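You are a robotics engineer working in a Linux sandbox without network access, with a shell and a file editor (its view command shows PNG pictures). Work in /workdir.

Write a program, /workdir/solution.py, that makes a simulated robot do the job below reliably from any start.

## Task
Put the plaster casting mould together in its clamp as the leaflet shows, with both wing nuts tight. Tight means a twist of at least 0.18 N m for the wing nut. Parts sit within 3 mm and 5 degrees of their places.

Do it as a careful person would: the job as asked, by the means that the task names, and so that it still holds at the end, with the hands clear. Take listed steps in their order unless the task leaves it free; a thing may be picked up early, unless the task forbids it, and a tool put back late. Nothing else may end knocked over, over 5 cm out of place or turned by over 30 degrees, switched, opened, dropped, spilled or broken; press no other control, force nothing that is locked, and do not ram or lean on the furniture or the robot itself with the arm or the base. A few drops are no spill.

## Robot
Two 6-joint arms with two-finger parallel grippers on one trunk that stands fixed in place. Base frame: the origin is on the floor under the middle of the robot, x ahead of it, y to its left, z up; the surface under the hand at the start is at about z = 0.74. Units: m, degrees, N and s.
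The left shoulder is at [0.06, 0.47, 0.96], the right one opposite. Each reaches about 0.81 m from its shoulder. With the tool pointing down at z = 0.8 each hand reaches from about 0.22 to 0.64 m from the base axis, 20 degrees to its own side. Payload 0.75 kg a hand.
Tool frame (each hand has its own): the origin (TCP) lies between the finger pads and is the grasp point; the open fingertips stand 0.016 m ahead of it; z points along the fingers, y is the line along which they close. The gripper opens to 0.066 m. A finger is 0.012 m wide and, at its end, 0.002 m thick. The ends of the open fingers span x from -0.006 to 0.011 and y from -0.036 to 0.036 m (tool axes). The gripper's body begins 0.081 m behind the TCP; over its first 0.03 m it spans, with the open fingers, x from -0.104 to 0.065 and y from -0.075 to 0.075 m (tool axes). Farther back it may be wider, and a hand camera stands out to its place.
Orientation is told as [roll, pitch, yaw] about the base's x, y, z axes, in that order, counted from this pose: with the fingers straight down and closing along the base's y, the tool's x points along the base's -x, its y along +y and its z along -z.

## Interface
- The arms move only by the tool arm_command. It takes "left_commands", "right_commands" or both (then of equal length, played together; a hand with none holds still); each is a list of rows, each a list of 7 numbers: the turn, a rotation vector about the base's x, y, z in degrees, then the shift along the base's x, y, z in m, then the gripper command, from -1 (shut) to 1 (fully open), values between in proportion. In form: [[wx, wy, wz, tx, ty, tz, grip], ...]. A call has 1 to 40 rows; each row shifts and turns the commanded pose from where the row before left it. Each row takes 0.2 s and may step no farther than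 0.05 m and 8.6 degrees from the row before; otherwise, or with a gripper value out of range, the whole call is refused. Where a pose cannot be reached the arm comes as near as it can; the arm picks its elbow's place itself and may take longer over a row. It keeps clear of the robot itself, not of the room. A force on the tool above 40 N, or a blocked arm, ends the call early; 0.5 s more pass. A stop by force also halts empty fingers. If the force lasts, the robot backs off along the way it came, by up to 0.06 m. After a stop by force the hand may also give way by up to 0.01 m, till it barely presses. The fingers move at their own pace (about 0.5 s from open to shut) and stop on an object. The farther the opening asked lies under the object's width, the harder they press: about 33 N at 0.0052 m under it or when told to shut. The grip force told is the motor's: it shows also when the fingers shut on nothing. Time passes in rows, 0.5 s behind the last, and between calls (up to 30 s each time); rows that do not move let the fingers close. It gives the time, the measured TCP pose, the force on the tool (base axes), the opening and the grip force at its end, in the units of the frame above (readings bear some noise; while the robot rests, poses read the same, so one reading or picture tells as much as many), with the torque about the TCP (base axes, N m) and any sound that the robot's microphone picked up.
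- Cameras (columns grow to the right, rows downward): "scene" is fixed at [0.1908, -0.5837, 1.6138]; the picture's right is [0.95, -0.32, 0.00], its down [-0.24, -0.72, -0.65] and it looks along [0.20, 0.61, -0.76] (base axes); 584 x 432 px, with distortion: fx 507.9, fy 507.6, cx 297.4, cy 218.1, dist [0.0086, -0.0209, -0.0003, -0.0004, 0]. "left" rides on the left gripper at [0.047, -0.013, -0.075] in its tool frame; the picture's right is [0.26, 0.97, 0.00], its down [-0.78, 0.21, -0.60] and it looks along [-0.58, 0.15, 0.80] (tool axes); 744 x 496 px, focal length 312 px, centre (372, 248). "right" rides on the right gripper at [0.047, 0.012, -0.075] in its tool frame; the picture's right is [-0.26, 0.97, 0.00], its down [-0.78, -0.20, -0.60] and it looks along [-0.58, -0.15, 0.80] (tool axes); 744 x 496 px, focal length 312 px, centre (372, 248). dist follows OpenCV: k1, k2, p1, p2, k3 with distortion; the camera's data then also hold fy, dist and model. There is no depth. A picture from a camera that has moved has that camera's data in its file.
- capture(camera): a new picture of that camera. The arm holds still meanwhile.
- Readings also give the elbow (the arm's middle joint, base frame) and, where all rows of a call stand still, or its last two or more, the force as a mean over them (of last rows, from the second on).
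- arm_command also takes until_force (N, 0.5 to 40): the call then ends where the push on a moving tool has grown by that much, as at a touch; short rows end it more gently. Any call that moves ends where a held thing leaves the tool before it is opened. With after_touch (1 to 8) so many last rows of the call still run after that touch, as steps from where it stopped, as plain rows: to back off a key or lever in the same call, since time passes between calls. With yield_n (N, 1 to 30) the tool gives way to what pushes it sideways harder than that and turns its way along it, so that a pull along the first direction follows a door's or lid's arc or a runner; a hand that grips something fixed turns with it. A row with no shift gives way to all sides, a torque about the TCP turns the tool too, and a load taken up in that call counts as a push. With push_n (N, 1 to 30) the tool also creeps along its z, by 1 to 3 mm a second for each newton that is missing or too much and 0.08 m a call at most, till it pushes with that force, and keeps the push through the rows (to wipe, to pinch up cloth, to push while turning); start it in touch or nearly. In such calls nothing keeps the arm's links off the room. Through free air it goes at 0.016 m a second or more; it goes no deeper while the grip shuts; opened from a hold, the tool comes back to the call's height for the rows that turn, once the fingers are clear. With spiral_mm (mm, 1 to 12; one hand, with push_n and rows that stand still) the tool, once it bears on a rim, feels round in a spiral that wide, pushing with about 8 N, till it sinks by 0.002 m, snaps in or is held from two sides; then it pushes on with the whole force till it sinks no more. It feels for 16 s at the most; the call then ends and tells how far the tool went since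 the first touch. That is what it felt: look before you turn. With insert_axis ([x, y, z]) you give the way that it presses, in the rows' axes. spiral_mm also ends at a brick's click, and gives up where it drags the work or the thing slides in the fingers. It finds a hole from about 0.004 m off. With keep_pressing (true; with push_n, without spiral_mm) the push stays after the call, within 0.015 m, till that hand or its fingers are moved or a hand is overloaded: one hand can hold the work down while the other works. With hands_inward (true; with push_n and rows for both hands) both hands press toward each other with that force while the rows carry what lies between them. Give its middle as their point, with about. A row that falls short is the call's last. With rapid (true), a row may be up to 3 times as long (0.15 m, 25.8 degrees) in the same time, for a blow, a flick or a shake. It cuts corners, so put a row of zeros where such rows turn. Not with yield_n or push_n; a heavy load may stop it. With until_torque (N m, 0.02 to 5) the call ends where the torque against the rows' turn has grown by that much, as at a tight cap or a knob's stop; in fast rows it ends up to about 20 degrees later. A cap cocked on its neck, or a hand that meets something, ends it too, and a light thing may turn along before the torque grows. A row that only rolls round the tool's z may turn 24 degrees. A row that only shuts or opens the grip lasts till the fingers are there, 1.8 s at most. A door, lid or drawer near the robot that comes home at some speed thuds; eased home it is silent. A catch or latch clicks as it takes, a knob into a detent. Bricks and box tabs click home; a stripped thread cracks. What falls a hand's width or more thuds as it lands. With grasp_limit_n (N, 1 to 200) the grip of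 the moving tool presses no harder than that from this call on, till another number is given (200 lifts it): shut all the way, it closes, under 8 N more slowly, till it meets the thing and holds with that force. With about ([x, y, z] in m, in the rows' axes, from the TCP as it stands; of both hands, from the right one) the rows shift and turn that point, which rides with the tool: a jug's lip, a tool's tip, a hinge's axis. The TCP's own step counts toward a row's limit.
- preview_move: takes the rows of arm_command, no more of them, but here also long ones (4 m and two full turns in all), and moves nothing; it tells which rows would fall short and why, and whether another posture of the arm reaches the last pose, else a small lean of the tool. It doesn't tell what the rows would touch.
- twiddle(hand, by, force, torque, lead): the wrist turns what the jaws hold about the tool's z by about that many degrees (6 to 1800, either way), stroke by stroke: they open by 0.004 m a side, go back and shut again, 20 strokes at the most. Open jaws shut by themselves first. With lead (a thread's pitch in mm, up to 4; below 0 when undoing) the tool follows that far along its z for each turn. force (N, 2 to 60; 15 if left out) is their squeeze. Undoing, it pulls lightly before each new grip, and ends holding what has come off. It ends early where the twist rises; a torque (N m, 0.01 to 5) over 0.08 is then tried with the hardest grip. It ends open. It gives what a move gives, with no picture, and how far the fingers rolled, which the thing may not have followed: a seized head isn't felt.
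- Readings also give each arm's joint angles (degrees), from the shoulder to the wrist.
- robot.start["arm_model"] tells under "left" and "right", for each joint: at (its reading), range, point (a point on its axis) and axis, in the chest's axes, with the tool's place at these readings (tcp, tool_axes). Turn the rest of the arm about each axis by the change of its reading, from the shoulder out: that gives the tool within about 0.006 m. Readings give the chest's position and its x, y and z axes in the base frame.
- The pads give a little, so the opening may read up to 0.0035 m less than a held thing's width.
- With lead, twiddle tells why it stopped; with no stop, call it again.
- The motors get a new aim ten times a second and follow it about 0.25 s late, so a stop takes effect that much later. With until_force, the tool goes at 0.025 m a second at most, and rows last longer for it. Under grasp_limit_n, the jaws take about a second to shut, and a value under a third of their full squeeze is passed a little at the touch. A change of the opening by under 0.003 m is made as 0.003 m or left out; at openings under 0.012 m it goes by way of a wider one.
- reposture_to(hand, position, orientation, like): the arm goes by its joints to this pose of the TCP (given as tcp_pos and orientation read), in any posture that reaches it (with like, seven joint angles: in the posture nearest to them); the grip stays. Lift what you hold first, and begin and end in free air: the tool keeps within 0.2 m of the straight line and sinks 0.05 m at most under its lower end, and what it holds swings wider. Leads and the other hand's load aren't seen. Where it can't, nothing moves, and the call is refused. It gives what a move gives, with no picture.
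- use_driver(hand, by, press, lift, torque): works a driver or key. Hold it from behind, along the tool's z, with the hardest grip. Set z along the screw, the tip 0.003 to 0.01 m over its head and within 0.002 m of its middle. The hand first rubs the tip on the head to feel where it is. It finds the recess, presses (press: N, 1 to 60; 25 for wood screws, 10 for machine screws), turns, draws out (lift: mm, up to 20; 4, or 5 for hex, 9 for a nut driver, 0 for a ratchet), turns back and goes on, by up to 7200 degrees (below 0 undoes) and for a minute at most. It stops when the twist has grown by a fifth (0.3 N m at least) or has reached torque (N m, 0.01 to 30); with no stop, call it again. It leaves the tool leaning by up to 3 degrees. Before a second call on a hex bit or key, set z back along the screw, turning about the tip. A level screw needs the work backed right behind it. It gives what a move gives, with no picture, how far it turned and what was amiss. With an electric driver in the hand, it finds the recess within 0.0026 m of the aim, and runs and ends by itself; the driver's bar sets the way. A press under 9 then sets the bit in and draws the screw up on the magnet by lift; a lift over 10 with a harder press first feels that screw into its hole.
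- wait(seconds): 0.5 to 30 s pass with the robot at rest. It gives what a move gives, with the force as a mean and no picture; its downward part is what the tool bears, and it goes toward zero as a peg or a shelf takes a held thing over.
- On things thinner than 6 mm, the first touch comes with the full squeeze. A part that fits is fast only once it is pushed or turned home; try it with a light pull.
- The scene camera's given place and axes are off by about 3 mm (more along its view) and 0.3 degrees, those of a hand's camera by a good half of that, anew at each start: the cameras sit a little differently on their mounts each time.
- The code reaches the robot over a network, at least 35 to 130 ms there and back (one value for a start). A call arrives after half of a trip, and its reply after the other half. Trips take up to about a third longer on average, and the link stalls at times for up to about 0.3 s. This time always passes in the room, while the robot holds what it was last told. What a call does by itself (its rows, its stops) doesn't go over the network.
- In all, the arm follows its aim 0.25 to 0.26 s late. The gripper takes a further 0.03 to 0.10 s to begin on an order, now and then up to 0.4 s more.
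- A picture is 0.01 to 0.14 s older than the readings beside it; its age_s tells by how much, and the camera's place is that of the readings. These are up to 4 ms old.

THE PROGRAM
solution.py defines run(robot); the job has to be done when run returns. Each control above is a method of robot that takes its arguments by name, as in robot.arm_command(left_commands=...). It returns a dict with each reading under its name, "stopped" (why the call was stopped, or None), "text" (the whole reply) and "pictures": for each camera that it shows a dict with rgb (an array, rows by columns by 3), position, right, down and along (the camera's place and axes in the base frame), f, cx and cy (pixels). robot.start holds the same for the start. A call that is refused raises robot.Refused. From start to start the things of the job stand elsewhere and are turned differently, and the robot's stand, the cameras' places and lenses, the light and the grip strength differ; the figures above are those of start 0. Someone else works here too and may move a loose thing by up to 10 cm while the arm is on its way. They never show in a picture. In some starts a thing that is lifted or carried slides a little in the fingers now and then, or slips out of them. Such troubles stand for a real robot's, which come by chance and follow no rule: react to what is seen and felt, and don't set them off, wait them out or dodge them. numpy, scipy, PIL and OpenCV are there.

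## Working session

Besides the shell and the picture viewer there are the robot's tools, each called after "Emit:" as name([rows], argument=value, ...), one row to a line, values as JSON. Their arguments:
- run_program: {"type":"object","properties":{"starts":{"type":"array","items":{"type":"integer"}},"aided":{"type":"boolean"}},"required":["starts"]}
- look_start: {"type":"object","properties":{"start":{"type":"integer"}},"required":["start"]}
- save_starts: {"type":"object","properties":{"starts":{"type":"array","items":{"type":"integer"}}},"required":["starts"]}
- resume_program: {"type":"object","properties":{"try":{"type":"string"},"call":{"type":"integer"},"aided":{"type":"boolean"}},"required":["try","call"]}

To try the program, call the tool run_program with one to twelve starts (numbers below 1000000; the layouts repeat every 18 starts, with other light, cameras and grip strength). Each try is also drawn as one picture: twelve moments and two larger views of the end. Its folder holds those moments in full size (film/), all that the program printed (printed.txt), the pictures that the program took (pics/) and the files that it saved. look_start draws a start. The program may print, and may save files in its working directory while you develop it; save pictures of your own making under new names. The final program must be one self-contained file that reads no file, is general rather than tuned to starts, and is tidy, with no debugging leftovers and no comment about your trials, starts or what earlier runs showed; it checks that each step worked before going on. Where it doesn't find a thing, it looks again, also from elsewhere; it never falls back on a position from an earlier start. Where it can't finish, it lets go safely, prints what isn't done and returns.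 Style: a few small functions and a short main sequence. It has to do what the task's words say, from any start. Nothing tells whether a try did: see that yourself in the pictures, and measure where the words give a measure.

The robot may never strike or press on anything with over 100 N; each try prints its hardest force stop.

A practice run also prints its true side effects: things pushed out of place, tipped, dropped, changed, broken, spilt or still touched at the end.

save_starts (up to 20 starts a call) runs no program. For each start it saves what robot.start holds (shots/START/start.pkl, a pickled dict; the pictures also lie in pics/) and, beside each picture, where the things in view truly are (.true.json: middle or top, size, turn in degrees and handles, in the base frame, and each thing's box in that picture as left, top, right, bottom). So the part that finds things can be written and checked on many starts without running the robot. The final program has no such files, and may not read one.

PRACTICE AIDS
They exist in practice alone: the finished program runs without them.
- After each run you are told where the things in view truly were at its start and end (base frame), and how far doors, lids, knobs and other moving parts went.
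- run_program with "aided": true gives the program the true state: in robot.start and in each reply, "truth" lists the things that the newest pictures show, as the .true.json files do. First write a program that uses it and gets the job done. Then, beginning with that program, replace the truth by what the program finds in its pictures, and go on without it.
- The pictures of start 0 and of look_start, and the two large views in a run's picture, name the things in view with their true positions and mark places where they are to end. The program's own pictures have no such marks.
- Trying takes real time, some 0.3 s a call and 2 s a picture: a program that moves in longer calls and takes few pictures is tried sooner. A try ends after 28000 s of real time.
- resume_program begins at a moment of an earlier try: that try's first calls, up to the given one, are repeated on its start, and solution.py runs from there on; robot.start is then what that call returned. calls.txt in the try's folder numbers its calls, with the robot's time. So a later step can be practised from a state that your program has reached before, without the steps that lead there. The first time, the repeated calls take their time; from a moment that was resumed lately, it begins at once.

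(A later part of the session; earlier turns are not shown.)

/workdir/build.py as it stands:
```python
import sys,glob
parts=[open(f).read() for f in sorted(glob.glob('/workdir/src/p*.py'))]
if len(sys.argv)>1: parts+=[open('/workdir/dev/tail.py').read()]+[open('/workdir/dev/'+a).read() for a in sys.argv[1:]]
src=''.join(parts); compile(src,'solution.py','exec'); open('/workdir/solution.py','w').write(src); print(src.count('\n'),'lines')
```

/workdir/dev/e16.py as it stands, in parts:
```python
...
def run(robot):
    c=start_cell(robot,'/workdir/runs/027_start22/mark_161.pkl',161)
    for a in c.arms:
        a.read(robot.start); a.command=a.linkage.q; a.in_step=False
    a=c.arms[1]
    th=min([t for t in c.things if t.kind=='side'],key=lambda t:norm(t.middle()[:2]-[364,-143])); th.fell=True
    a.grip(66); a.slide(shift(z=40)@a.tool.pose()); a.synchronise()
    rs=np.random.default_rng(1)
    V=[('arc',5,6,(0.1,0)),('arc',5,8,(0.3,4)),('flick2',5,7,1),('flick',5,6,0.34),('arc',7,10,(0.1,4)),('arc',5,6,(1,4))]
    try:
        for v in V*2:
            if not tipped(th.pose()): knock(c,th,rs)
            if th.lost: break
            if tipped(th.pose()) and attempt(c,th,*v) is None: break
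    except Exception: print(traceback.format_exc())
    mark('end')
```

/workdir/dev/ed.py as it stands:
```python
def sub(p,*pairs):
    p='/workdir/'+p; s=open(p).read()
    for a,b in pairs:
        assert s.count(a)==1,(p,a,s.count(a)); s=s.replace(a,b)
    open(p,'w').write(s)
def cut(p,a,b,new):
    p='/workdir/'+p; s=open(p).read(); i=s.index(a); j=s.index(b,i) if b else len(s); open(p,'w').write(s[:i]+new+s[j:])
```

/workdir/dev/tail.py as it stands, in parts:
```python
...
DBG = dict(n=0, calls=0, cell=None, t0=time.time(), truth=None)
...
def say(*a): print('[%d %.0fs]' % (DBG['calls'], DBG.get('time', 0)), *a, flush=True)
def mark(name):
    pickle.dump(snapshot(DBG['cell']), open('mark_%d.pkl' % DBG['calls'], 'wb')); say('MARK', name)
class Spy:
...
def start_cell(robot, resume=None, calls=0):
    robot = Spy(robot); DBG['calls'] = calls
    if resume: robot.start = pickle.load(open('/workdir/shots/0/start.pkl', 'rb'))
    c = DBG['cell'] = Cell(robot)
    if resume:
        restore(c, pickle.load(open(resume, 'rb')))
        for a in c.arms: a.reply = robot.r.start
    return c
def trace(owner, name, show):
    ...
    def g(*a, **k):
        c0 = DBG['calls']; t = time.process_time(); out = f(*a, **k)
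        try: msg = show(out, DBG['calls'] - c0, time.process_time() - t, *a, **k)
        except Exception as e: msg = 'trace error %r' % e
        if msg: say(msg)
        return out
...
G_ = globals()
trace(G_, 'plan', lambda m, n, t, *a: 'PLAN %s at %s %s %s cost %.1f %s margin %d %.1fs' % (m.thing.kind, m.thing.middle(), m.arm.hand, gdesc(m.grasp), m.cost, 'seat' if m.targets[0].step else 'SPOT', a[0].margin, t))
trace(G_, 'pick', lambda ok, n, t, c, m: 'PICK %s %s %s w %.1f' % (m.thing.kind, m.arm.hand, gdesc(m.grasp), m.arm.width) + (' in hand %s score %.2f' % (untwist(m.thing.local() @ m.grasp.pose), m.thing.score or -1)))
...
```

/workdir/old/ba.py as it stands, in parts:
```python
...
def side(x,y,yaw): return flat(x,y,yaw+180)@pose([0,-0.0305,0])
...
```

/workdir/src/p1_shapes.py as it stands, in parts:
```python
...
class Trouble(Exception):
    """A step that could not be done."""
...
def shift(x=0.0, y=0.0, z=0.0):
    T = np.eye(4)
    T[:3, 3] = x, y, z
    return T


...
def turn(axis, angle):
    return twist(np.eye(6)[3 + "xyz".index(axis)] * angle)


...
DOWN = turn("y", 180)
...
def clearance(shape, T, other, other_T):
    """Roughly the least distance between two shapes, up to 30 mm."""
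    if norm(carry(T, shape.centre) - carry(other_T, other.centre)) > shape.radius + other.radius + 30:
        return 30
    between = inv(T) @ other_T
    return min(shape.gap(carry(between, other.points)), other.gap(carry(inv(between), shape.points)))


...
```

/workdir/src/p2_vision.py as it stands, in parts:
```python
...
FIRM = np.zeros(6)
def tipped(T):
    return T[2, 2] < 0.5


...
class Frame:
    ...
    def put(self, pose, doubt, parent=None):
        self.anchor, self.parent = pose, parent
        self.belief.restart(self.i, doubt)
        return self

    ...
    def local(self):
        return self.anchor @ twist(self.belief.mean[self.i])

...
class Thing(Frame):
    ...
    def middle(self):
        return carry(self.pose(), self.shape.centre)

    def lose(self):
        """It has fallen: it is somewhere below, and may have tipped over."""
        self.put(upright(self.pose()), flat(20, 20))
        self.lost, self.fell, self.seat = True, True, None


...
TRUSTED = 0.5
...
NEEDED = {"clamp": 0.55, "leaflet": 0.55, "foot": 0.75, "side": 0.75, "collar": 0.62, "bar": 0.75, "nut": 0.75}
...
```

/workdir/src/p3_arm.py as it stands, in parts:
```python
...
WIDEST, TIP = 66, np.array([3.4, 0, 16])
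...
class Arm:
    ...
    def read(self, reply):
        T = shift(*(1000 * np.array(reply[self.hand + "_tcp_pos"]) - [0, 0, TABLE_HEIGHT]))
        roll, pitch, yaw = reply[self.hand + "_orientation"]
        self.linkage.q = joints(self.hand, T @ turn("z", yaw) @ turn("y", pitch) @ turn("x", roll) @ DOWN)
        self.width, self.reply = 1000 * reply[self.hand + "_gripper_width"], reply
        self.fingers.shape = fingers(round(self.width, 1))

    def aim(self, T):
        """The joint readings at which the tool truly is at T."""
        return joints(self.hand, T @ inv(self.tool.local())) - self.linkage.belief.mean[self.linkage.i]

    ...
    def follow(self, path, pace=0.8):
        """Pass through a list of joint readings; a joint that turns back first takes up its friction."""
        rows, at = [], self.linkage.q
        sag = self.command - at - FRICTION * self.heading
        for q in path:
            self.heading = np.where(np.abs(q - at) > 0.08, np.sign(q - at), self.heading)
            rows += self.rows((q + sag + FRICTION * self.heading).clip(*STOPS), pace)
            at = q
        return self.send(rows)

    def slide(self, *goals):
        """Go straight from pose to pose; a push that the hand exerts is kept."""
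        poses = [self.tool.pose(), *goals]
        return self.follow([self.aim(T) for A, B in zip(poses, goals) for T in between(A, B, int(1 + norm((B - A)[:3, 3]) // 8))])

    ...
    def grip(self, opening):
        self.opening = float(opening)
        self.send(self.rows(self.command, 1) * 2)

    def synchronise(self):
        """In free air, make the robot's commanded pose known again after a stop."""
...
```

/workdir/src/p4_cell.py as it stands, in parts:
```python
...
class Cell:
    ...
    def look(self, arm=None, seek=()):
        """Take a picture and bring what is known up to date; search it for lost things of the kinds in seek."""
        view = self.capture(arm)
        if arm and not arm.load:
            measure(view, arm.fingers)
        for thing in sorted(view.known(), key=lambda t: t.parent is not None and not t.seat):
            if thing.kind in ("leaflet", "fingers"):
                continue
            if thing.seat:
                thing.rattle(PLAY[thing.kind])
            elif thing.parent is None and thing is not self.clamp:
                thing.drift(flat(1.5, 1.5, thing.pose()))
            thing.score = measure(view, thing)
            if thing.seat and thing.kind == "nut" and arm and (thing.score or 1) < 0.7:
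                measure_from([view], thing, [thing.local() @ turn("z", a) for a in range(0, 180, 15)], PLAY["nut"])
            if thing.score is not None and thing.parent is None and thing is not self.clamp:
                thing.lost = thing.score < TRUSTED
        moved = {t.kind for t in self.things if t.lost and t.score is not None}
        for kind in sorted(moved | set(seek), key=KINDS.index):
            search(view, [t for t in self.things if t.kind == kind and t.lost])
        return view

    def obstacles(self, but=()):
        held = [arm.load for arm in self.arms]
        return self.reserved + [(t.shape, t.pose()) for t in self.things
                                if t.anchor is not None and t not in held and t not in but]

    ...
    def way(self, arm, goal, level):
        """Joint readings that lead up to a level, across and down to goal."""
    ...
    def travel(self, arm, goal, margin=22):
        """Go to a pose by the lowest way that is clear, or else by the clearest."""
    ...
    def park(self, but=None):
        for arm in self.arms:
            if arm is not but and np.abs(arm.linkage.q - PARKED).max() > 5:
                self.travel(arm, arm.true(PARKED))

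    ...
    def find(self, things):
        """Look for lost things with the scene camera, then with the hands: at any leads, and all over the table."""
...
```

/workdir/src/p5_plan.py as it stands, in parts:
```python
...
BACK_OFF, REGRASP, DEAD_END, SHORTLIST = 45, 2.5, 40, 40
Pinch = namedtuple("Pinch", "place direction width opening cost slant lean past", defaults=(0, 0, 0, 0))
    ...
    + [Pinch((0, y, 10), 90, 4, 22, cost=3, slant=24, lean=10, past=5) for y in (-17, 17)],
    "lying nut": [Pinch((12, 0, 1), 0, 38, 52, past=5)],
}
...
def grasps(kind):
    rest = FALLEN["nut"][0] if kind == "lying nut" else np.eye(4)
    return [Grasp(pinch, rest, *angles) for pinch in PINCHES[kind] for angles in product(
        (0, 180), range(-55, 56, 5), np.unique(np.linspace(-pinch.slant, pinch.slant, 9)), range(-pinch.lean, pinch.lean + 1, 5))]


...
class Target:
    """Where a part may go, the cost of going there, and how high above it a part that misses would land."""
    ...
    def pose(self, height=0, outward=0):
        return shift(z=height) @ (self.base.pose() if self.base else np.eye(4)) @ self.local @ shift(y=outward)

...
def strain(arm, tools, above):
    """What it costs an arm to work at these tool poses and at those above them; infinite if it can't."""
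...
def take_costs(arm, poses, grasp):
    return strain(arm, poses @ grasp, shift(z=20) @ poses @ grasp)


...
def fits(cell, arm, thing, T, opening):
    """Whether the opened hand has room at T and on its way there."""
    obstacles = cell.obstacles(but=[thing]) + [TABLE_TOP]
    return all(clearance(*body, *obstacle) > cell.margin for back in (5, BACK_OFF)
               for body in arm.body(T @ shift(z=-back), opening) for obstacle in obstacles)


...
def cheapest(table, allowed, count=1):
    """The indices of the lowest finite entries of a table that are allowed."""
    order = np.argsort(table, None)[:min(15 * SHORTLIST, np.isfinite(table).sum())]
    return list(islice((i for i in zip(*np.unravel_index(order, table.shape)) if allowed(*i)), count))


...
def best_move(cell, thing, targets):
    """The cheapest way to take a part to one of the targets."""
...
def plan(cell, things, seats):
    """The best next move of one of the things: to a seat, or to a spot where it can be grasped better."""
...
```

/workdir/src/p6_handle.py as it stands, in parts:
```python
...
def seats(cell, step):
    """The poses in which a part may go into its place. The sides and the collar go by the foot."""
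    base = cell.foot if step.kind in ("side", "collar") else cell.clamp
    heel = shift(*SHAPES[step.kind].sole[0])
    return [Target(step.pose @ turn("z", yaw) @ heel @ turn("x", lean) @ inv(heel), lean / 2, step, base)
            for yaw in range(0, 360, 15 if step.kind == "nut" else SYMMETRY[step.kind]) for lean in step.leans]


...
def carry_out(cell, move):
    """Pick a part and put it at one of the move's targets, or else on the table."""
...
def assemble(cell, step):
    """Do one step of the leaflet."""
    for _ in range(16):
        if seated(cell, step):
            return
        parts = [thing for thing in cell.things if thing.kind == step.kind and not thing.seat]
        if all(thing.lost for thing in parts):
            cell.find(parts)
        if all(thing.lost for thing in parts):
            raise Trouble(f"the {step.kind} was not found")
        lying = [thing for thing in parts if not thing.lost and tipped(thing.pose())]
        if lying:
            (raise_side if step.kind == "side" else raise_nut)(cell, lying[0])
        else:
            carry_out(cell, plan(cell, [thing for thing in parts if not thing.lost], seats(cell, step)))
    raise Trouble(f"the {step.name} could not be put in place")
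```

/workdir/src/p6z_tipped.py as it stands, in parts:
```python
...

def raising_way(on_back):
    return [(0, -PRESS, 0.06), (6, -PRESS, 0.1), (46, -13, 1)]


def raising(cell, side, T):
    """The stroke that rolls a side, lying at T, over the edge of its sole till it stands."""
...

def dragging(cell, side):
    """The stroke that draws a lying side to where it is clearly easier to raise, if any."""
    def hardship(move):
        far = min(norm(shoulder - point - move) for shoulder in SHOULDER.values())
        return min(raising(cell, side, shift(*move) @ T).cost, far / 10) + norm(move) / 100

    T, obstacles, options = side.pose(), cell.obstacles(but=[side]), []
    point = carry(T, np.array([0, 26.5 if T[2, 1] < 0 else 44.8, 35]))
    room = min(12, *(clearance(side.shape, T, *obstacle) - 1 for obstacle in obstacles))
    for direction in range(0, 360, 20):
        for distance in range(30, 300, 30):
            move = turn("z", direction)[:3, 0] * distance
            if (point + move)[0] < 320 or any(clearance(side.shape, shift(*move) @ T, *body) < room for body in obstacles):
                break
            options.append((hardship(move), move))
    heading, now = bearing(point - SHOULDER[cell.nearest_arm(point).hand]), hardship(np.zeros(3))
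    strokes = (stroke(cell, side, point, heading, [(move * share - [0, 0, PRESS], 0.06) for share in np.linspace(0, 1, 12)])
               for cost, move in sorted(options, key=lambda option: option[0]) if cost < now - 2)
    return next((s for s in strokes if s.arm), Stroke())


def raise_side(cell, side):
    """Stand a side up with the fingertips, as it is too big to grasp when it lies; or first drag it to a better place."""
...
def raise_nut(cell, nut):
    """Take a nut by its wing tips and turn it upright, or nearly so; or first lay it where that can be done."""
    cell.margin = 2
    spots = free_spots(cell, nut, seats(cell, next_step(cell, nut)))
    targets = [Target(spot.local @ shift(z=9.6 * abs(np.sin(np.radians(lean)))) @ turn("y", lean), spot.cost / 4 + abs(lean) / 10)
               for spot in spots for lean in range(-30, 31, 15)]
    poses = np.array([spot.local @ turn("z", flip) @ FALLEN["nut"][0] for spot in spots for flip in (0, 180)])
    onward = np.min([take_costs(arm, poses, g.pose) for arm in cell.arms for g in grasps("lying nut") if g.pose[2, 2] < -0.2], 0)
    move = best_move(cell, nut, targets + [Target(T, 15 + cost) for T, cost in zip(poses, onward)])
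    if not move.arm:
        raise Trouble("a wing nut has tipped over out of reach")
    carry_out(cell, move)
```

```bash
cd /workdir/dev; cat > /tmp/p.py <<'EOF'
from ed import *
cut('src/p6z_tipped.py','''    onward = np.min([take_costs(arm, poses, g.pose)''','''    if not move.arm:
        raise Trouble("a wing nut''','''    turning = [g for g in grasps("lying nut") if g.firm and g.pose[2, 2] < -0.2]
    table = np.array([[take_costs(arm, poses, g.pose) + g.cost for g in turning] for arm in cell.arms])
    targets += [Target(poses[p], 15 + table[a, g, p]) for a, g, p in cheapest(
        table, lambda a, g, p: fits(cell, cell.arms[a], nut, poses[p] @ turning[g].pose, WIDEST), SHORTLIST)]
    move = best_move(cell, nut, targets)
''')
sub('src/p5_plan.py',('Pinch((12, 0, 1), 0, 38, 52, past=5)','Pinch((12, 0, 1), 0, 38, 52, slant=24, past=5)'))
sub('src/p6_handle.py',('''        lying = [thing for thing in parts if not thing.lost and tipped(thing.pose())]
        if lying:
            (raise_side if step.kind == "side" else raise_nut)(cell, lying[0])
        else:
            carry_out(cell, plan(cell, [thing for thing in parts if not thing.lost], seats(cell, step)))
''','''        found = [thing for thing in parts if not thing.lost]
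        standing = [thing for thing in found if not tipped(thing.pose())]
        if standing:
            carry_out(cell, plan(cell, standing, seats(cell, step)))
        else:
            (raise_side if step.kind == "side" else raise_nut)(cell, found[0])
'''))
EOF
PYTHONPATH=. python /tmp/p.py; cat > e17.py <<'EOF'
def tr_side(th):
    m=th.middle(); x=min([x for x in DBG['truth'] if 'side' in x['name']],key=lambda x:norm(np.array(x['centre'][:2])*1000-m[:2]))
    return (np.array(x['centre'])*1000-[0,0,740]).round().tolist(), x['yaw'], x['tilt']
def knock(c,th,rs,forward):
    spots=[Target(shift(x,y)@turn('z',yaw)@shift(*-th.shape.centre[:2]),rs.uniform(0,6)) for x in (370,420,470,520,570) for y in (-330,-260,-200,-140,-80) for yaw in range(0,360,30)]
    obs=c.obstacles(but=[th]); s_=-1 if forward else 1
    spots=[s for s in spots if all(clearance(th.shape,s.local@shift(0,s_*y,0),*b)>=15 for b in obs for y in (-30,0,45,90))]
    for k in range(5):
        m=best_move(c,th,[spots[i] for i in rs.permutation(len(spots))[:2]])
        if m.cost<40: carry_out(c,m); break
    if th.lost or tipped(th.pose()): return
    P=th.pose(); y0,y1=(62,2) if forward else (12,52); a=c.arms[1]
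    tool=lambda y,z,o: P@shift(0,y,z)@turn('z',90+o[0])@turn('x',o[1])@turn('y',o[2])@DOWN@shift(*-TIP)
    o=min(product((0,180),range(-30,31,10),range(-30,31,10)),key=lambda o:sum(strain(a,tool(y,62,o),tool(y,100,o)) for y in (y0,y1))+abs(o[1])+abs(o[2]))
    c.park(but=a); a.opening=0.; c.travel(a,tool(y0,100,o)); a.slide(tool(y0,62,o),tool(y1,64 if not forward else 58,o),tool(y1,120,o)); a.grip(66)
    th.lose(); c.find([th])
def arc(angles,depth,pace,H=22.5,u=9):
    return [((H-depth)*np.sin(np.radians(t))+u*(1-np.cos(np.radians(t))),(H-depth)*np.cos(np.radians(t))+u*np.sin(np.radians(t))-H,pace) for t in angles]
WAYS={'flick2':[(0,-7,0.06),(6,-7,0.1),(46,-13,1)],
      'flick3':[(0,-7,0.06),(12,-6,0.1),(48,-15,1)],
      'arc110':[(0,-7,0.06)]+arc((20,40,60,80,105),7,0.1),
      'ridge':[(0,-7,0.06)]+arc((20,40,60,80),7,0.1,29)}
trace(G_,'dragging',lambda s,n,t,*a:s.arm and 'DRAG %s cost %.1f'%(s.way[-1][0],s.cost))
def run(robot):
    c=start_cell(robot,'/workdir/runs/027_start22/mark_161.pkl',161)
    for a in c.arms:
        a.read(robot.start); a.command=a.linkage.q; a.in_step=False
    a=c.arms[1]
    th=min([t for t in c.things if t.kind=='side'],key=lambda t:norm(t.middle()[:2]-[364,-143])); th.fell=True
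    a.grip(66); a.slide(shift(z=40)@a.tool.pose()); a.synchronise()
    rs=np.random.default_rng(2); k=0; n=0
    for i in range(34):
        try:
            if th.lost: break
            if not tipped(th.pose()): n+=1; knock(c,th,rs,n%4==1)
            if th.lost or not tipped(th.pose()): continue
            back=th.pose()[2,1]<0; name=['flick2','flick3','arc110'][k%3] if back else 'ridge'
            G_['raising_way']=lambda b:WAYS[name]
            c.margin=3; drag=dragging(c,th).arm; k+=bool(back and not drag); b=raising(c,th,th.pose())
            m0=th.middle(); t0=tr_side(th); raise_side(c,th)
            say('RESULT','drag' if drag else name,'cost %.1f'%b.cost,m0,t0,'->',None if th.lost else (tr_side(th),th.middle(),'tipped' if tipped(th.pose()) else 'UP',th.pose()[2,1].round(1)))
        except Exception: print(traceback.format_exc()); break
    mark('end')
EOF
timeout 300 python t20.py 0 4 10 16 17 | sed 's/.*| nut\(.*| nut\)/\1/'; cd ..; python build.py e17.py
```

```text
[ 563. -329.] t5 c19 lean120 t30 c6 lean30 | nut[ 363. -141.] t0 c19 lean120 t30 c6 lean30 22s
[691. 102.] FAIL | nut[400. 114.] t5 c18 lean120 t30 c7 lean30 20s
[ 481. -226.] t5 c19 lean120 t30 c7 lean30 | nut[582.  97.] FAIL 21s
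[461. -24.] t30 c7 lean30 | nut[610. -54.] t-45 c13 lean30 20s
[ 495. -158.] t5 c19 lean120 t30 c7 lean30 | nut[ 304. -138.] t30 c7 lean30 27s
1797 lines
```

Emit:
resume_program(try="027_start22", call=161, aided=true)

```text
start 22: the program ran to its end; ended at 2449 s after 851 calls; force stops 4, the hardest at 44 N; side effects: none; picture: runs/037_start22/film.png
truly, at the start (base frame, m): mould foot middle [0.351, 0.371, 0.754], turned -149.0 degrees; mould side middle [0.571, -0.103, 0.775], turned 55.0 degrees; mould side middle [0.397, 0.222, 0.775], turned -6.0 degrees; mould side middle [0.486, 0.025, 0.775], turned 168.0 degrees; mould side middle [0.385, -0.091, 0.775], turned 62.0 degrees; pouring collar middle [0.39, 0.63, 0.751], turned -61.0 degrees; clamp bar middle [0.683, 0.358, 0.746], turned 83.0 degrees; wing nut middle [0.692, 0.111, 0.75], turned 162.0 degrees; wing nut middle [0.405, 0.107, 0.75], turned 135.0 degrees
truly, at the end (base frame, m): mould foot middle [0.535, 0.249, 0.772], turned -180.0 degrees; mould side middle [0.571, -0.103, 0.775], turned 55.0 degrees; mould side middle [0.535, 0.279, 0.807], turned 180.0 degrees; mould side middle [0.565, 0.249, 0.807], turned 90.0 degrees; mould side middle [0.51, -0.264, 0.755], turned -93.0 degrees; pouring collar middle [0.39, 0.63, 0.751], turned -61.0 degrees; clamp bar middle [0.683, 0.358, 0.746], turned 83.0 degrees; wing nut middle [0.319, 0.002, 0.75], turned -148.0 degrees; wing nut middle [0.405, 0.107, 0.75], turned 135.0 degrees
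     0.    90. ] cost 3.6
[964 2287s] look 205 right le79 si94 si61 nu? jump [ 1.2 -2.4  0.7  0.  -0.1  0.1] 0.4s
[964 2287s]   held w 15.1 sc 1.0 [ -3.4 -32.6  78.2  -4.   -6.1   0.5] off [-5.1 -1.4  7.4] rot [ 0.3  3.7 -0.4] err [2.1 5.4 0.3]
[965 2290s]   settle 1 calls miss [0.2 1.2 5.5] max 2.4 q [ 25.  48.  61.  -9.  72. -63.]
[966 2290s] look 206 right le79 si92 si98 nu? jump [ 1.  -0.7 -0.7 -0.1  0.   0. ] 0.3s
[966 2290s]   held w 15.1 sc 0.9777833223342896 [ -3.7 -32.6  78.1  -4.   -6.3   0.5] off [-1.5 -1.4  3.8] rot [0.1 1.2 0.3] err [ 2.2  5.5 -0.2]
[968 2293s]   settle 2 calls miss [ 0.2  0.4 -0.9] max 0.6 q [ 26.  47.  63. -10.  71. -62.]
[972 2298s] look 207 right le79 si96 si100 nu? jump [ 0.5 -0.6 -1.  -0.   0.   0. ] 0.4s
[972 2298s] PLACED side off [ 0.  -1.4 -0.  -0.   0.  -0.3] score 1.00 
[972 2298s] MARK placed
[977 2312s] look 208 scene cl85 le79 fo76 co71 ba91 si98 si?31 si92 si92 nu?0 nu?33  16.8s
[979 2332s] look 209 right le79 si99 nu? nu? jump [-0.  -0.6 -0.3 -0.1 -0.   0.1] 16.2s
[981 2352s] look 210 right le79 si100 nu? nu? jump [ 0.4  0.1 -0.1 -0.  -0.   0.1] 0.4s
[982 2354s]   settle 1 calls miss [-0.9 -1.1 -1.1] max 1.5 q [23. 50. 60. -1. 74. 23.]
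[983 2354s] look 211 right le79 si100 nu? nu? jump [ 0.3 -0.2  0.3  0.  -0.1  0. ] 0.2s
[985 2356s]   settle 2 calls miss [ 0.3 -0.5  1.5] max 0.8 q [23. 52. 62. -0. 70. 23.]
[994 2371s] look 212 scene cl85 le79 fo75 co72 ba92 si98 si?23 si90 si89 nu?8 nu?34  17.5s
[996 2392s] look 213 right le79 si99 nu? nu? jump [ 0.4 -0.7 -0.1 -0.1 -0.   0.1] 15.6s
[996 2392s] RESULT arc110 cost 0.5 [ 523.6 -259.    14.4] ([522.0, -265.0, 15.0], -91.0, 90) -> (([510.0, -264.0, 15.0], -93.0, 90), array([ 511.5, -258.3,   14.5]), 'tipped', np.float64(-1.0))
[998 2411s] look 214 right le79 si100 nu? nu? jump [ 0.3  0.4 -0.1  0.1 -0.   0.1] 0.4s
[999 2413s]   settle 1 calls miss [-0.2  0.6 -1. ] max 0.7 q [23. 47. 66. -1. 71. 25.]
[1000 2413s] look 215 right le79 si100 nu? nu? jump [ 0.4  0.   0.2  0.  -0.   0. ] 0.4s
[1004 2417s]   settle 4 calls miss [ 0.6 -0.5  0.4] max 0.9 q [23. 49. 67.  0. 68. 25.]
[1010 2429s] look 216 scene cl84 le79 fo76 co74 ba92 si99 si?27 si91 si89 nu?8 nu?29  16.8s
[1012 2449s] look 217 right le79 si100 nu? nu? jump [ 0.1 -0.2  0.1 -0.  -0.1  0. ] 15.6s
[1012 2449s] RESULT flick2 cost 0.5 [ 511.5 -258.3   14.5] ([510.0, -264.0, 15.0], -93.0, 90) -> (([510.0, -264.0, 15.0], -93.0, 90), array([ 511.9, -258.6,   14.5]), 'tipped', np.float64(-1.0))
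[1012 2449s] MARK end
```

```bash
cd /workdir; grep -E "RESULT|STOPPED|INFEAS|Trying|TEXT|Error|Trouble" runs/037_start22/printed.txt | sed 's/array//g' | cut -c1-200
```

```text
[179 374s] RESULT flick2 cost 0.1 [ 363.8 -143.4   15.3] ([364.0, -143.0, 15.0], 0.0, 90) -> (([362.0, -146.0, 15.0], -1.0, 90), ([ 363.6, -143.1,   14.7]), 'tipped', np.float64(-1.0))
[185 418s] RESULT flick3 cost 0.1 [ 363.6 -143.1   14.7] ([362.0, -146.0, 15.0], -1.0, 90) -> (([308.0, -98.0, 15.0], 4.0, 90), ([310.2, -95. ,  14.5]), 'tipped', np.float64(-1.0))
[203 466s] RESULT arc110 cost 0.1 [310.2 -95.   14.5] ([308.0, -98.0, 15.0], 4.0, 90) -> (([305.0, -71.0, 35.0], 15.0, 0), ([306.2, -68.7,  35. ]), 'UP', np.float64(-0.0))
[249 575s] RESULT ridge cost 0.1 [ 426.5 -328.    10.8] ([423.0, -332.0, 11.0], 90.0, 95) -> (([440.0, -333.0, 35.0], 90.0, 0), ([ 442.7, -329.8,   35. ]), 'UP', np.float64(0.0))
[291 670s] STOPPED stopped in row 1 (right hand): the force on the tool passed its limit at 40 N (the readings are from after the stop); the commanded pose is now the measured one
[297 698s] RESULT flick2 cost 0.1 [ 348.1 -119.6   14.3] ([346.0, -123.0, 15.0], -30.0, 90) -> (([343.0, -123.0, 15.0], -33.0, 90), ([ 344.8, -119.6,   14.2]), 'tipped', np.float64(-1.0))
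[310 727s] RESULT flick3 cost 0.1 [ 344.8 -119.6   14.2] ([343.0, -123.0, 15.0], -33.0, 90) -> (([367.0, -86.0, 35.0], -34.0, 0), ([368.9, -83.5,  35. ]), 'UP', np.float64(-0.0))
[357 841s] RESULT arc110 cost 0.4 [ 468.5 -214.6   15. ] ([466.0, -218.0, 15.0], 180.0, 90) -> (([467.0, -266.0, 35.0], 178.0, 0), ([ 470.1, -262.4,   35. ]), 'UP', np.float64(-0.0))
[396 935s] STOPPED stopped in row 1 (right hand): the force on the tool passed its limit at 40 N (the readings are from after the stop); the commanded pose is now the measured one
[402 960s] RESULT flick2 cost 0.1 [ 420.5 -260.3   14.3] ([417.0, -263.0, 15.0], -90.0, 90) -> (([413.0, -263.0, 15.0], -91.0, 90), ([ 416.5, -260.8,   14.3]), 'tipped', np.float64(-1.0))
[415 996s] RESULT flick3 cost 0.1 [ 416.5 -260.8   14.3] ([413.0, -263.0, 15.0], -91.0, 90) -> (([458.0, -264.0, 35.0], -92.0, 0), ([ 460.4, -260.7,   35. ]), 'UP', np.float64(0.0))
Trying again, since the side is not where it was.
[460 1085s] RESULT ridge cost 0.1 [ 430.8 -284.5   11.5] ([427.0, -287.0, 11.0], 119.0, 95) -> (([443.0, -278.0, 35.0], 119.0, 0), ([ 445.6, -274.9,   35. ]), 'UP', np.float64(-0.0))
Trying again, since the side is not where it was.
[498 1175s] STOPPED stopped in row 5 (right hand): the force on the tool passed its limit at 42 N (the readings are from after the stop); the commanded pose is now the measured one
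[502 1182s] RESULT arc110 cost 0.5 [ 444.3 -288.1   14.6] ([439.0, -293.0, 15.0], 150.0, 90) -> (([440.0, -292.0, 15.0], 149.0, 90), ([ 438.5, -289.7,   35. ]), 'UP', np.float64(-0.0))
Trying again, since the side is not where it was.
[517 1226s] RESULT flick2 cost 0.5 [ 446.  -286.9   14.8] ([440.0, -292.0, 15.0], 149.0, 90) -> (([415.0, -334.0, 35.0], 149.0, 0), ([ 417.7, -330.5,   35. ]), 'UP', np.float64(-0.0))
Trying again, since the side is not where it was.
[555 1309s] RESULT flick3 cost 0.7 [ 462.  -304.7   14.8] ([457.0, -309.0, 15.0], 120.0, 90) -> (([414.0, -333.0, 35.0], 119.0, 0), ([ 417. , -330.2,   35. ]), 'UP', np.float64(-0.0))
[565 1331s] STOPPED stopped in row 13 (right hand): the held thing left the tool; the commanded pose is now the measured one
Trying again, since the side has slipped out of the hand.
[581 1395s] STOPPED stopped in row 4 (right hand): the force on the tool passed its limit at 44 N (the readings are from after the stop); the commanded pose is now the measured one
[585 1401s] RESULT arc110 cost 0.5 [ 457.7 -258.9   15.1] ([455.0, -261.0, 15.0], 132.0, 90) -> (([455.0, -262.0, 15.0], 132.0, 90), ([ 453.4, -262.2,   35. ]), 'UP', np.float64(-0.0))
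Trying again, since the side is not where it was.
[600 1444s] RESULT flick2 cost 0.6 [ 459.  -258.9   14.8] ([455.0, -262.0, 15.0], 132.0, 90) -> (([456.0, -262.0, 15.0], 132.0, 90), ([ 441.2, -276.4,   35. ]), 'UP', np.float64(0.0))
Trying again, since the side is not where it was.
[615 1478s] RESULT flick3 cost 0.6 [ 459.1 -261.4   14.8] ([456.0, -262.0, 15.0], 132.0, 90) -> (([421.0, -293.0, 35.0], 132.0, 0), ([ 424.5, -289.9,   35. ]), 'UP', np.float64(-0.0))
[659 1590s] RESULT arc110 cost 0.1 [ 374.3 -329.8   14.3] ([371.0, -332.0, 15.0], -90.0, 90) -> (([392.0, -333.0, 35.0], -90.0, 0), ([ 395.1, -330.4,   35. ]), 'UP', np.float64(0.0))
Trying again, since the side is not where it was.
[699 1666s] RESULT flick2 cost 0.2 [ 328.2 -115.7   14.7] ([327.0, -116.0, 15.0], -120.0, 90) -> (([370.0, -140.0, 35.0], -120.0, 0), ([ 371.9, -138. ,   35. ]), 'UP', np.float64(0.0))
Trying again, since the side is not where it was.
[739 1756s] RESULT flick3 cost 0.2 [497.6 -36.5  14.8] ([494.0, -40.0, 15.0], 149.0, 90) -> (([493.0, -42.0, 15.0], 149.0, 90), ([488.2, -47.6,  35. ]), 'UP', np.float64(0.0))
Trying again, since the side is not where it was.
[759 1798s] RESULT arc110 cost 0.2 [495.7 -39.8  14.8] ([493.0, -42.0, 15.0], 149.0, 90) -> (([470.0, -80.0, 35.0], 148.0, 0), ([472.2, -76.6,  35. ]), 'UP', np.float64(0.0))
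Trying again, since the side is not where it was.
[807 1901s] RESULT ridge cost 0.3 [ 561.3 -306.9   10.7] ([558.0, -313.0, 11.0], -61.0, 95) -> (([523.0, -334.0, 35.0], -61.0, 0), ([ 525.4, -330.2,   35. ]), 'UP', np.float64(0.0))
[846 2003s] RESULT flick2 cost 0.5 [ 468.3 -256.7   15. ] ([466.0, -260.0, 15.0], 90.0, 90) -> (([418.0, -260.0, 35.0], 89.0, 0), ([ 420.5, -256.2,   35. ]), 'UP', np.float64(0.0))
[888 2110s] RESULT flick3 cost 0.1 [ 396.2 -371.5   14.4] ([394.0, -376.0, 15.0], -30.0, 90) -> (([410.0, -345.0, 35.0], -22.0, 0), ([ 413. , -342.2,   35. ]), 'UP', np.float64(0.0))
Trying again, since the side is not where it was.
[934 2233s] RESULT ridge cost 2.1 [492.3 -41.4  12.5] ([491.0, -43.0, 11.0], -30.0, 95) -> (([491.0, -42.0, 11.0], -30.0, 95), ([491.7, -38.8,  11.5]), 'tipped', np.float64(1.0))
[947 2259s] RESULT ridge cost 0.2 [491.7 -38.8  11.5] ([491.0, -42.0, 11.0], -30.0, 95) -> (([473.0, -75.0, 35.0], -29.0, 0), ([474.5, -72. ,  35. ]), 'UP', np.float64(-0.0))
[996 2392s] RESULT arc110 cost 0.5 [ 523.6 -259.    14.4] ([522.0, -265.0, 15.0], -91.0, 90) -> (([510.0, -264.0, 15.0], -93.0, 90), ([ 511.5, -258.3,   14.5]), 'tipped', np.float64(-1.0))
[1012 2449s] RESULT flick2 cost 0.5 [ 511.5 -258.3   14.5] ([510.0, -264.0, 15.0], -93.0, 90) -> (([510.0, -264.0, 15.0], -93.0, 90), ([ 511.9, -258.6,   14.5]), 'tipped', np.float64(-1.0))
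```

```bash
cd /workdir; grep -B7 -A2 -E "passed its limit" runs/037_start22/printed.txt | sed 's/array//g' | cut -c1-170; cat src/p6z_tipped.py | sed -n 20,80p
```

```text
[273 614s] MARK placed
[278 627s] look 29 scene cl82 le79 fo75 co73 ba92 si98 si?42 si94 si91 nu?9 nu?30  17.9s
[280 647s] look 30 right cl93 le79 fo82 ba96 si100 si100 si96 si94 nu? nu94 jump [-0.2 -0.2  0.7 -0.3  0.1  0.3] 8.6s
[282 660s] look 31 right le79 si97 si100 nu91 jump [ 0.6 -0.6 -1.4 -0.2 -0.1 -0.1] 0.7s
[285 664s]   settle 3 calls miss [-0.4  2.2  2.3] max 2.4 q [52. 48. 67. -3. 80. -7.]
[286 664s] look 32 right le79 si100 si100 nu95 jump [ 0.2 -0.9 -0.8 -0.  -0.1  0. ] 0.4s
[288 666s]   settle 2 calls miss [-1.   0.6 -0.2] max 1.2 q [52. 49. 69. -3. 76. -7.]
[291 670s] STOPPED stopped in row 1 (right hand): the force on the tool passed its limit at 40 N (the readings are from after the stop); the commanded pose is now the mea
[295 680s] look 33 scene cl84 le79 fo76 co74 ba92 si99 si?45 si93 si88 nu?0 nu?31  16.1s
[297 698s] look 34 right cl93 le79 fo80 ba95 si99 si98 si93 si93 nu? nu95 jump [-0.3 -0.6  0.3 -0.   0.   0.2] 7.2s
--
[380 876s] MARK placed
[385 889s] look 55 scene cl81 le79 fo76 co72 ba92 si99 si?27 si88 si91 nu?4 nu?30  16.2s
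[387 908s] look 56 right le79 si100 si99 nu100 nu? jump [-0.1 -0.8  0.2 -0.  -0.2 -0.1] 15.2s
[389 927s] look 57 right le79 si99 si99 nu? jump [ 0.5 -0.3 -0.  -0.  -0.3 -0. ] 0.4s
[391 930s]   settle 2 calls miss [0.3 0.1 0.7] max 0.4 q [25. 39. 83.  5. 71. 23.]
[392 930s] look 58 right le79 si97 si100 nu? jump [ 0.1 -0.  -0.3  0.   0.1  0.1] 0.3s
[393 931s]   settle 1 calls miss [-0.5  0.8 -0.6] max 1.0 q [25. 41. 84.  5. 68. 23.]
[396 935s] STOPPED stopped in row 1 (right hand): the force on the tool passed its limit at 40 N (the readings are from after the stop); the commanded pose is now the mea
[400 943s] look 59 scene cl85 le79 fo74 co71 ba91 si99 si?25 si92 si92 nu?0 nu?35  14.2s
[402 960s] look 60 right le79 si100 si98 nu100 nu? jump [-0.1 -0.2  0.  -0.1  0.1  0. ] 16.6s
--
[484 1129s] look 81 scene cl84 le79 fo75 co75 ba91 si99 si52 si93 si89 nu?9 nu?33  3.7s
[487 1138s] look 82 right le79 si100 nu? nu? jump [ 0.6  0.5 -0.1 -0.1 -0.   0.1] 19.6s
Trying again, since the side is not where it was.
[489 1163s] look 83 right le79 co93 si100 nu93 nu76 jump [ 0.4 -0.1 -0.4 -0.1 -0.1 -0.1] 0.5s
[490 1165s]   settle 1 calls miss [-0.7  0.4  0. ] max 0.8 q [ 18.  20. 118.  15.  34. -55.]
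[491 1165s] look 84 right le79 si100 nu90 nu76 jump [ 0.1 -0.9 -0.8  0.  -0.1  0.1] 0.5s
[494 1168s]   settle 3 calls miss [-0.9 -1.   0.1] max 1.4 q [ 19.  23. 118.  16.  31. -55.]
[498 1175s] STOPPED stopped in row 5 (right hand): the force on the tool passed its limit at 42 N (the readings are from after the stop); the commanded pose is now the me
[502 1182s] look 85 scene cl82 le79 fo74 co73 ba92 si99 si55 si92 si90 nu?0 nu?30  2.8s
[502 1182s] RESULT arc110 cost 0.5 [ 444.3 -288.1   14.6] ([439.0, -293.0, 15.0], 150.0, 90) -> (([440.0, -292.0, 15.0], 149.0, 90), ([ 438.5, -289.7,   35. ]), 'UP', np.
--
Trying again, since the side has slipped out of the hand.
[568 1338s] look 104 scene cl82 le79 fo74 co75 ba93 si99 si?45 si90 si90 nu?12 nu?31  17.0s
[570 1358s] look 105 right cl84 le79 fo83 ba97 si99 si91 nu? nu? jump [-1.  -0.9 -0.8 -0.1 -0.1  0.1] 21.8s
[572 1383s] look 106 right cl87 le79 fo84 si100 si51 nu? nu? jump [ 0.2 -0.2 -0.3  0.1  0.   0. ] 0.7s
[573 1385s]   settle 1 calls miss [-0.5 -0.4 -0.3] max 0.6 q [ 25.  22. 114.   5.  34. -21.]
[574 1385s] look 107 right cl82 le79 fo97 si100 nu? nu? jump [-0.2 -1.3 -0.4 -0.1 -0.1 -0. ] 0.7s
[576 1388s]   settle 2 calls miss [0.3 0.1 2.1] max 0.8 q [ 25.  26. 114.   6.  30. -23.]
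[581 1395s] STOPPED stopped in row 4 (right hand): the force on the tool passed its limit at 44 N (the readings are from after the stop); the commanded pose is now the me
[585 1401s] look 108 scene cl86 le79 fo76 co73 ba91 si99 si53 si90 si88 nu?9 nu?34  2.5s
[585 1401s] RESULT arc110 cost 0.5 [ 457.7 -258.9   15.1] ([455.0, -261.0, 15.0], 132.0, 90) -> (([455.0, -262.0, 15.0], 132.0, 90), ([ 453.4, -262.2,   35. ]), 'UP', np.


def raising_way(on_back):
    return [(0, -PRESS, 0.06), (6, -PRESS, 0.1), (46, -13, 1)]


def raising(cell, side, T):
    """The stroke that rolls a side, lying at T, over the edge of its sole till it stands."""
    on_back, ahead = T[2, 1] < 0, -unit(T[:3, 2] * [1, 1, 0])
    edge = shift(y=44.8 if on_back else 15.6)
    standing = T @ edge @ turn("x", 90 if on_back else -85) @ inv(edge)
    if any(clearance(side.shape, standing, *obstacle) < 10 for obstacle in cell.obstacles(but=[side])):
        return Stroke()
    way = [(forth * ahead + [0, 0, rise], pace) for forth, rise, pace in raising_way(on_back)]
    return stroke(cell, side, carry(T, np.array([0, 22.6 if on_back else 44.8, 5])), bearing(-ahead), way)


def dragging(cell, side):
    """The stroke that draws a lying side to where it is clearly easier to raise, if any."""
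    def hardship(move):
        far = min(norm(shoulder - point - move) for shoulder in SHOULDER.values())
        return min(raising(cell, side, shift(*move) @ T).cost, far / 10) + norm(move) / 100

    T, obstacles, options = side.pose(), cell.obstacles(but=[side]), []
    point = carry(T, np.array([0, 26.5 if T[2, 1] < 0 else 44.8, 35]))
    room = min(12, *(clearance(side.shape, T, *obstacle) - 1 for obstacle in obstacles))
    for direction in range(0, 360, 20):
        for distance in range(30, 300, 30):
            move = turn("z", direction)[:3, 0] * distance
            if (point + move)[0] < 320 or any(clearance(side.shape, shift(*move) @ T, *body) < room for body in obstacles):
                break
            options.append((hardship(move), move))
    heading, now = bearing(point - SHOULDER[cell.nearest_arm(point).hand]), hardship(np.zeros(3))
    strokes = (stroke(cell, side, point, heading, [(move * share - [0, 0, PRESS], 0.06) for share in np.linspace(0, 1, 12)])
               for cost, move in sorted(options, key=lambda option: option[0]) if cost < now - 2)
    return next((s for s in strokes if s.arm), Stroke())


def raise_side(cell, side):
    """Stand a side up with the fingertips, as it is too big to grasp when it lies; or first drag it to a better place."""
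    cell.margin = 3
    best = dragging(cell, side)
    best = best if best.arm else raising(cell, side, side.pose())
    if not best.arm:
        raise Trouble("a side has tipped over out of reach")
    arm, tool = best.arm, inv(side.pose()) @ best.tool
    arm.opening = 0
    with suppress(Trouble):
        if close_in(cell, arm, side, inv(side.pose()) @ shift(z=HOVER) @ best.tool):
            start = side.pose() @ tool
            for move, pace in best.way:
                if not arm.follow([arm.aim(shift(*move) @ start)], pace):
                    break
            side.put(shift(*move) @ side.pose(), FIRM)
        arm.slide(arm.within_reach(shift(z=20) @ arm.tool.pose() @ shift(z=-BACK_OFF)))
    arm.opening = WIDEST
    side.lose()
    cell.find([side])


def raise_nut(cell, nut):
```

```bash
cd /workdir/dev; cat > /tmp/p.py <<'EOF'
from ed import *
sub('src/p3_arm.py',('''        for q in path:
            self.heading = np.where''','''        for q, pace in zip(path, np.broadcast_to(pace, len(path))):
            self.heading = np.where'''))
sub('src/p6z_tipped.py',('''            start = side.pose() @ tool
            for move, pace in best.way:
                if not arm.follow([arm.aim(shift(*move) @ start)], pace):
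                    break
            side.put(shift(*move) @ side.pose(), FIRM)
''','''            moves, paces = zip(*best.way)
            arm.follow([arm.aim(shift(*move) @ side.pose() @ tool) for move in moves], paces)
            side.put(shift(*moves[-1]) @ side.pose(), FIRM)
'''))
sub('src/p4_cell.py',('thing.lost = thing.score < TRUSTED','thing.lost = thing.score < (NEEDED[thing.kind] if thing.lost else TRUSTED)'))
s=open('e17.py').read()
i=s.index('WAYS='); j=s.index('trace(G_')
s=s[:i]+'''P_=[(0,-7,0.06),(0,-7,1)]
WAYS={'flick2':P_+[(6,-7,0.1),(46,-13,1)],
      'flick3':P_+[(12,-6,0.1),(48,-15,1)],
      'arc110':P_+arc((20,40,60,80,105),7,0.1),
      'ridge':P_+arc((20,40,60,80),7,0.1,29)}
_raising=raising; FORCE=[False]
def raising(c,s,T):
    r=_raising(c,s,T); return r._replace(cost=r.cost+5*(FORCE[0] and norm((T-s.pose())[:3,3])<70))
'''+s[j:]
s=s.replace("c.margin=3; drag=","FORCE[0]=i%7==3; c.margin=3; drag=").replace('range(34)','range(30)').replace('n%4==1','n%6==1')
open('e17.py','w').write(s)
EOF
PYTHONPATH=. python /tmp/p.py; cd ..; python build.py e17.py
```

```text
1799 lines
```

Emit:
resume_program(try="027_start22", call=161, aided=true)

```text
start 22: the program ran to its end; ended at 2157 s after 454 calls; force stops 0; side effects: none; picture: runs/038_start22/film.png
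truly, at the start (base frame, m): mould foot middle [0.351, 0.371, 0.754], turned -149.0 degrees; mould side middle [0.571, -0.103, 0.775], turned 55.0 degrees; mould side middle [0.397, 0.222, 0.775], turned -6.0 degrees; mould side middle [0.486, 0.025, 0.775], turned 168.0 degrees; mould side middle [0.385, -0.091, 0.775], turned 62.0 degrees; pouring collar middle [0.39, 0.63, 0.751], turned -61.0 degrees; clamp bar middle [0.683, 0.358, 0.746], turned 83.0 degrees; wing nut middle [0.692, 0.111, 0.75], turned 162.0 degrees; wing nut middle [0.405, 0.107, 0.75], turned 135.0 degrees
truly, at the end (base frame, m): mould foot middle [0.535, 0.249, 0.772], turned -180.0 degrees; mould side middle [0.571, -0.103, 0.775], turned 55.0 degrees; mould side middle [0.535, 0.279, 0.807], turned 180.0 degrees; mould side middle [0.565, 0.249, 0.807], turned 90.0 degrees; mould side middle [0.488, -0.347, 0.755], turned 106.0 degrees; pouring collar middle [0.39, 0.63, 0.751], turned -61.0 degrees; clamp bar middle [0.683, 0.358, 0.746], turned 83.0 degrees; wing nut middle [0.319, 0.002, 0.75], turned -148.0 degrees; wing nut middle [0.405, 0.107, 0.75], turned 135.0 degrees
nu? nu? jump [-0.1 -0.4  0.2 -0.1  0.1  0.1] 21.3s
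[578 1980s] RESULT flick2 cost 0.5 [ 513.1 -336.6   15.2] ([508.0, -339.0, 15.0], 109.0, 90) -> (([503.0, -341.0, 15.0], 108.0, 90), array([ 506.8, -338.6,   15.2]), 'tipped', np.float64(-1.0))
[580 2004s] look 130 right le79 si97 si100 nu? nu? jump [-0.1 -0.6  0.4 -0.2  0.1 -0.2] 0.4s
[581 2006s]   settle 1 calls miss [-0.2  1.4 -1.5] max 1.5 q [ 16.  24. 111.  -0.  35.  -4.]
[582 2006s] look 131 right le79 si89 si100 nu? nu? jump [-0.2 -0.8 -0.   0.1 -0.   0.1] 0.4s
[584 2008s]   settle 2 calls miss [-0.2  0.8  2.2] max 1.1 q [ 16.  27. 111.   0.  31.  -4.]
[588 2017s] look 132 scene cl81 le79 fo74 co74 ba93 si98 si?46 si91 si90 nu?3 nu?32  16.9s
[590 2037s] look 133 right le79 si99 nu? nu? jump [ 0.  -0.7  0.  -0.1  0.   0. ] 18.9s
[590 2037s] RESULT flick3 cost 0.6 [ 506.8 -338.6   15.2] ([503.0, -341.0, 15.0], 108.0, 90) -> (([502.0, -341.0, 15.0], 108.0, 90), array([ 506.2, -339.1,   15.2]), 'tipped', np.float64(-1.0))
[592 2059s] look 134 right le79 si94 si100 nu? nu? jump [ 0.1 -0.2  0.3  0.1 -0.1 -0.1] 0.5s
[594 2062s]   settle 2 calls miss [1.3 1.1 2.2] max 1.9 q [ 16.  24. 111.   0.  34.  -3.]
[595 2062s] look 135 right le79 si97 si100 nu? nu? jump [-0.4 -0.1 -0.1 -0.2  0.1  0.2] 0.3s
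[597 2064s]   settle 2 calls miss [-0.1 -1.  -0.4] max 1.0 q [ 16.  27. 111.  -1.  31.  -2.]
[601 2075s] look 136 scene cl81 le79 fo74 co74 ba92 si99 si?56 si89 si92 nu?4 nu?32  18.4s
[603 2096s] look 137 right le79 si100 nu? nu? jump [ 0.1 -0.5  0.1 -0.2  0.   0.1] 21.8s
[603 2096s] RESULT arc110 cost 0.5 [ 506.2 -339.1   15.2] ([502.0, -341.0, 15.0], 108.0, 90) -> (([497.0, -343.0, 15.0], 107.0, 90), array([ 500.2, -340.9,   15.1]), 'tipped', np.float64(-1.0))
[605 2121s] look 138 right le79 si91 si100 nu? nu? jump [ 0.3 -0.   0.6  0.  -0.2 -0.2] 0.4s
[606 2123s]   settle 1 calls miss [-0.3  1.8 -1. ] max 1.8 q [ 16.  22. 113.  -0.  34.  -3.]
[607 2123s] look 139 right le79 si90 si100 nu? nu? jump [-0.6 -0.4 -0.6  0.   0.1  0.2] 0.4s
[609 2126s]   settle 2 calls miss [-0.2  0.1  0.1] max 0.2 q [ 16.  27. 112.  -1.  31.  -2.]
[613 2134s] look 140 scene cl82 le79 fo74 co72 ba90 si98 si?51 si90 si89 nu?9 nu?32  19.3s
[615 2157s] look 141 right le79 si100 nu? nu? jump [ 0.  -0.9  0.2 -0.1 -0.   0. ] 20.8s
[615 2157s] RESULT flick2 cost 0.6 [ 500.2 -340.9   15.1] ([497.0, -343.0, 15.0], 107.0, 90) -> (([488.0, -347.0, 15.0], 106.0, 90), array([ 491.3, -344.8,   15.1]), 'tipped', np.float64(-1.0))
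[615 2157s] MARK end
```

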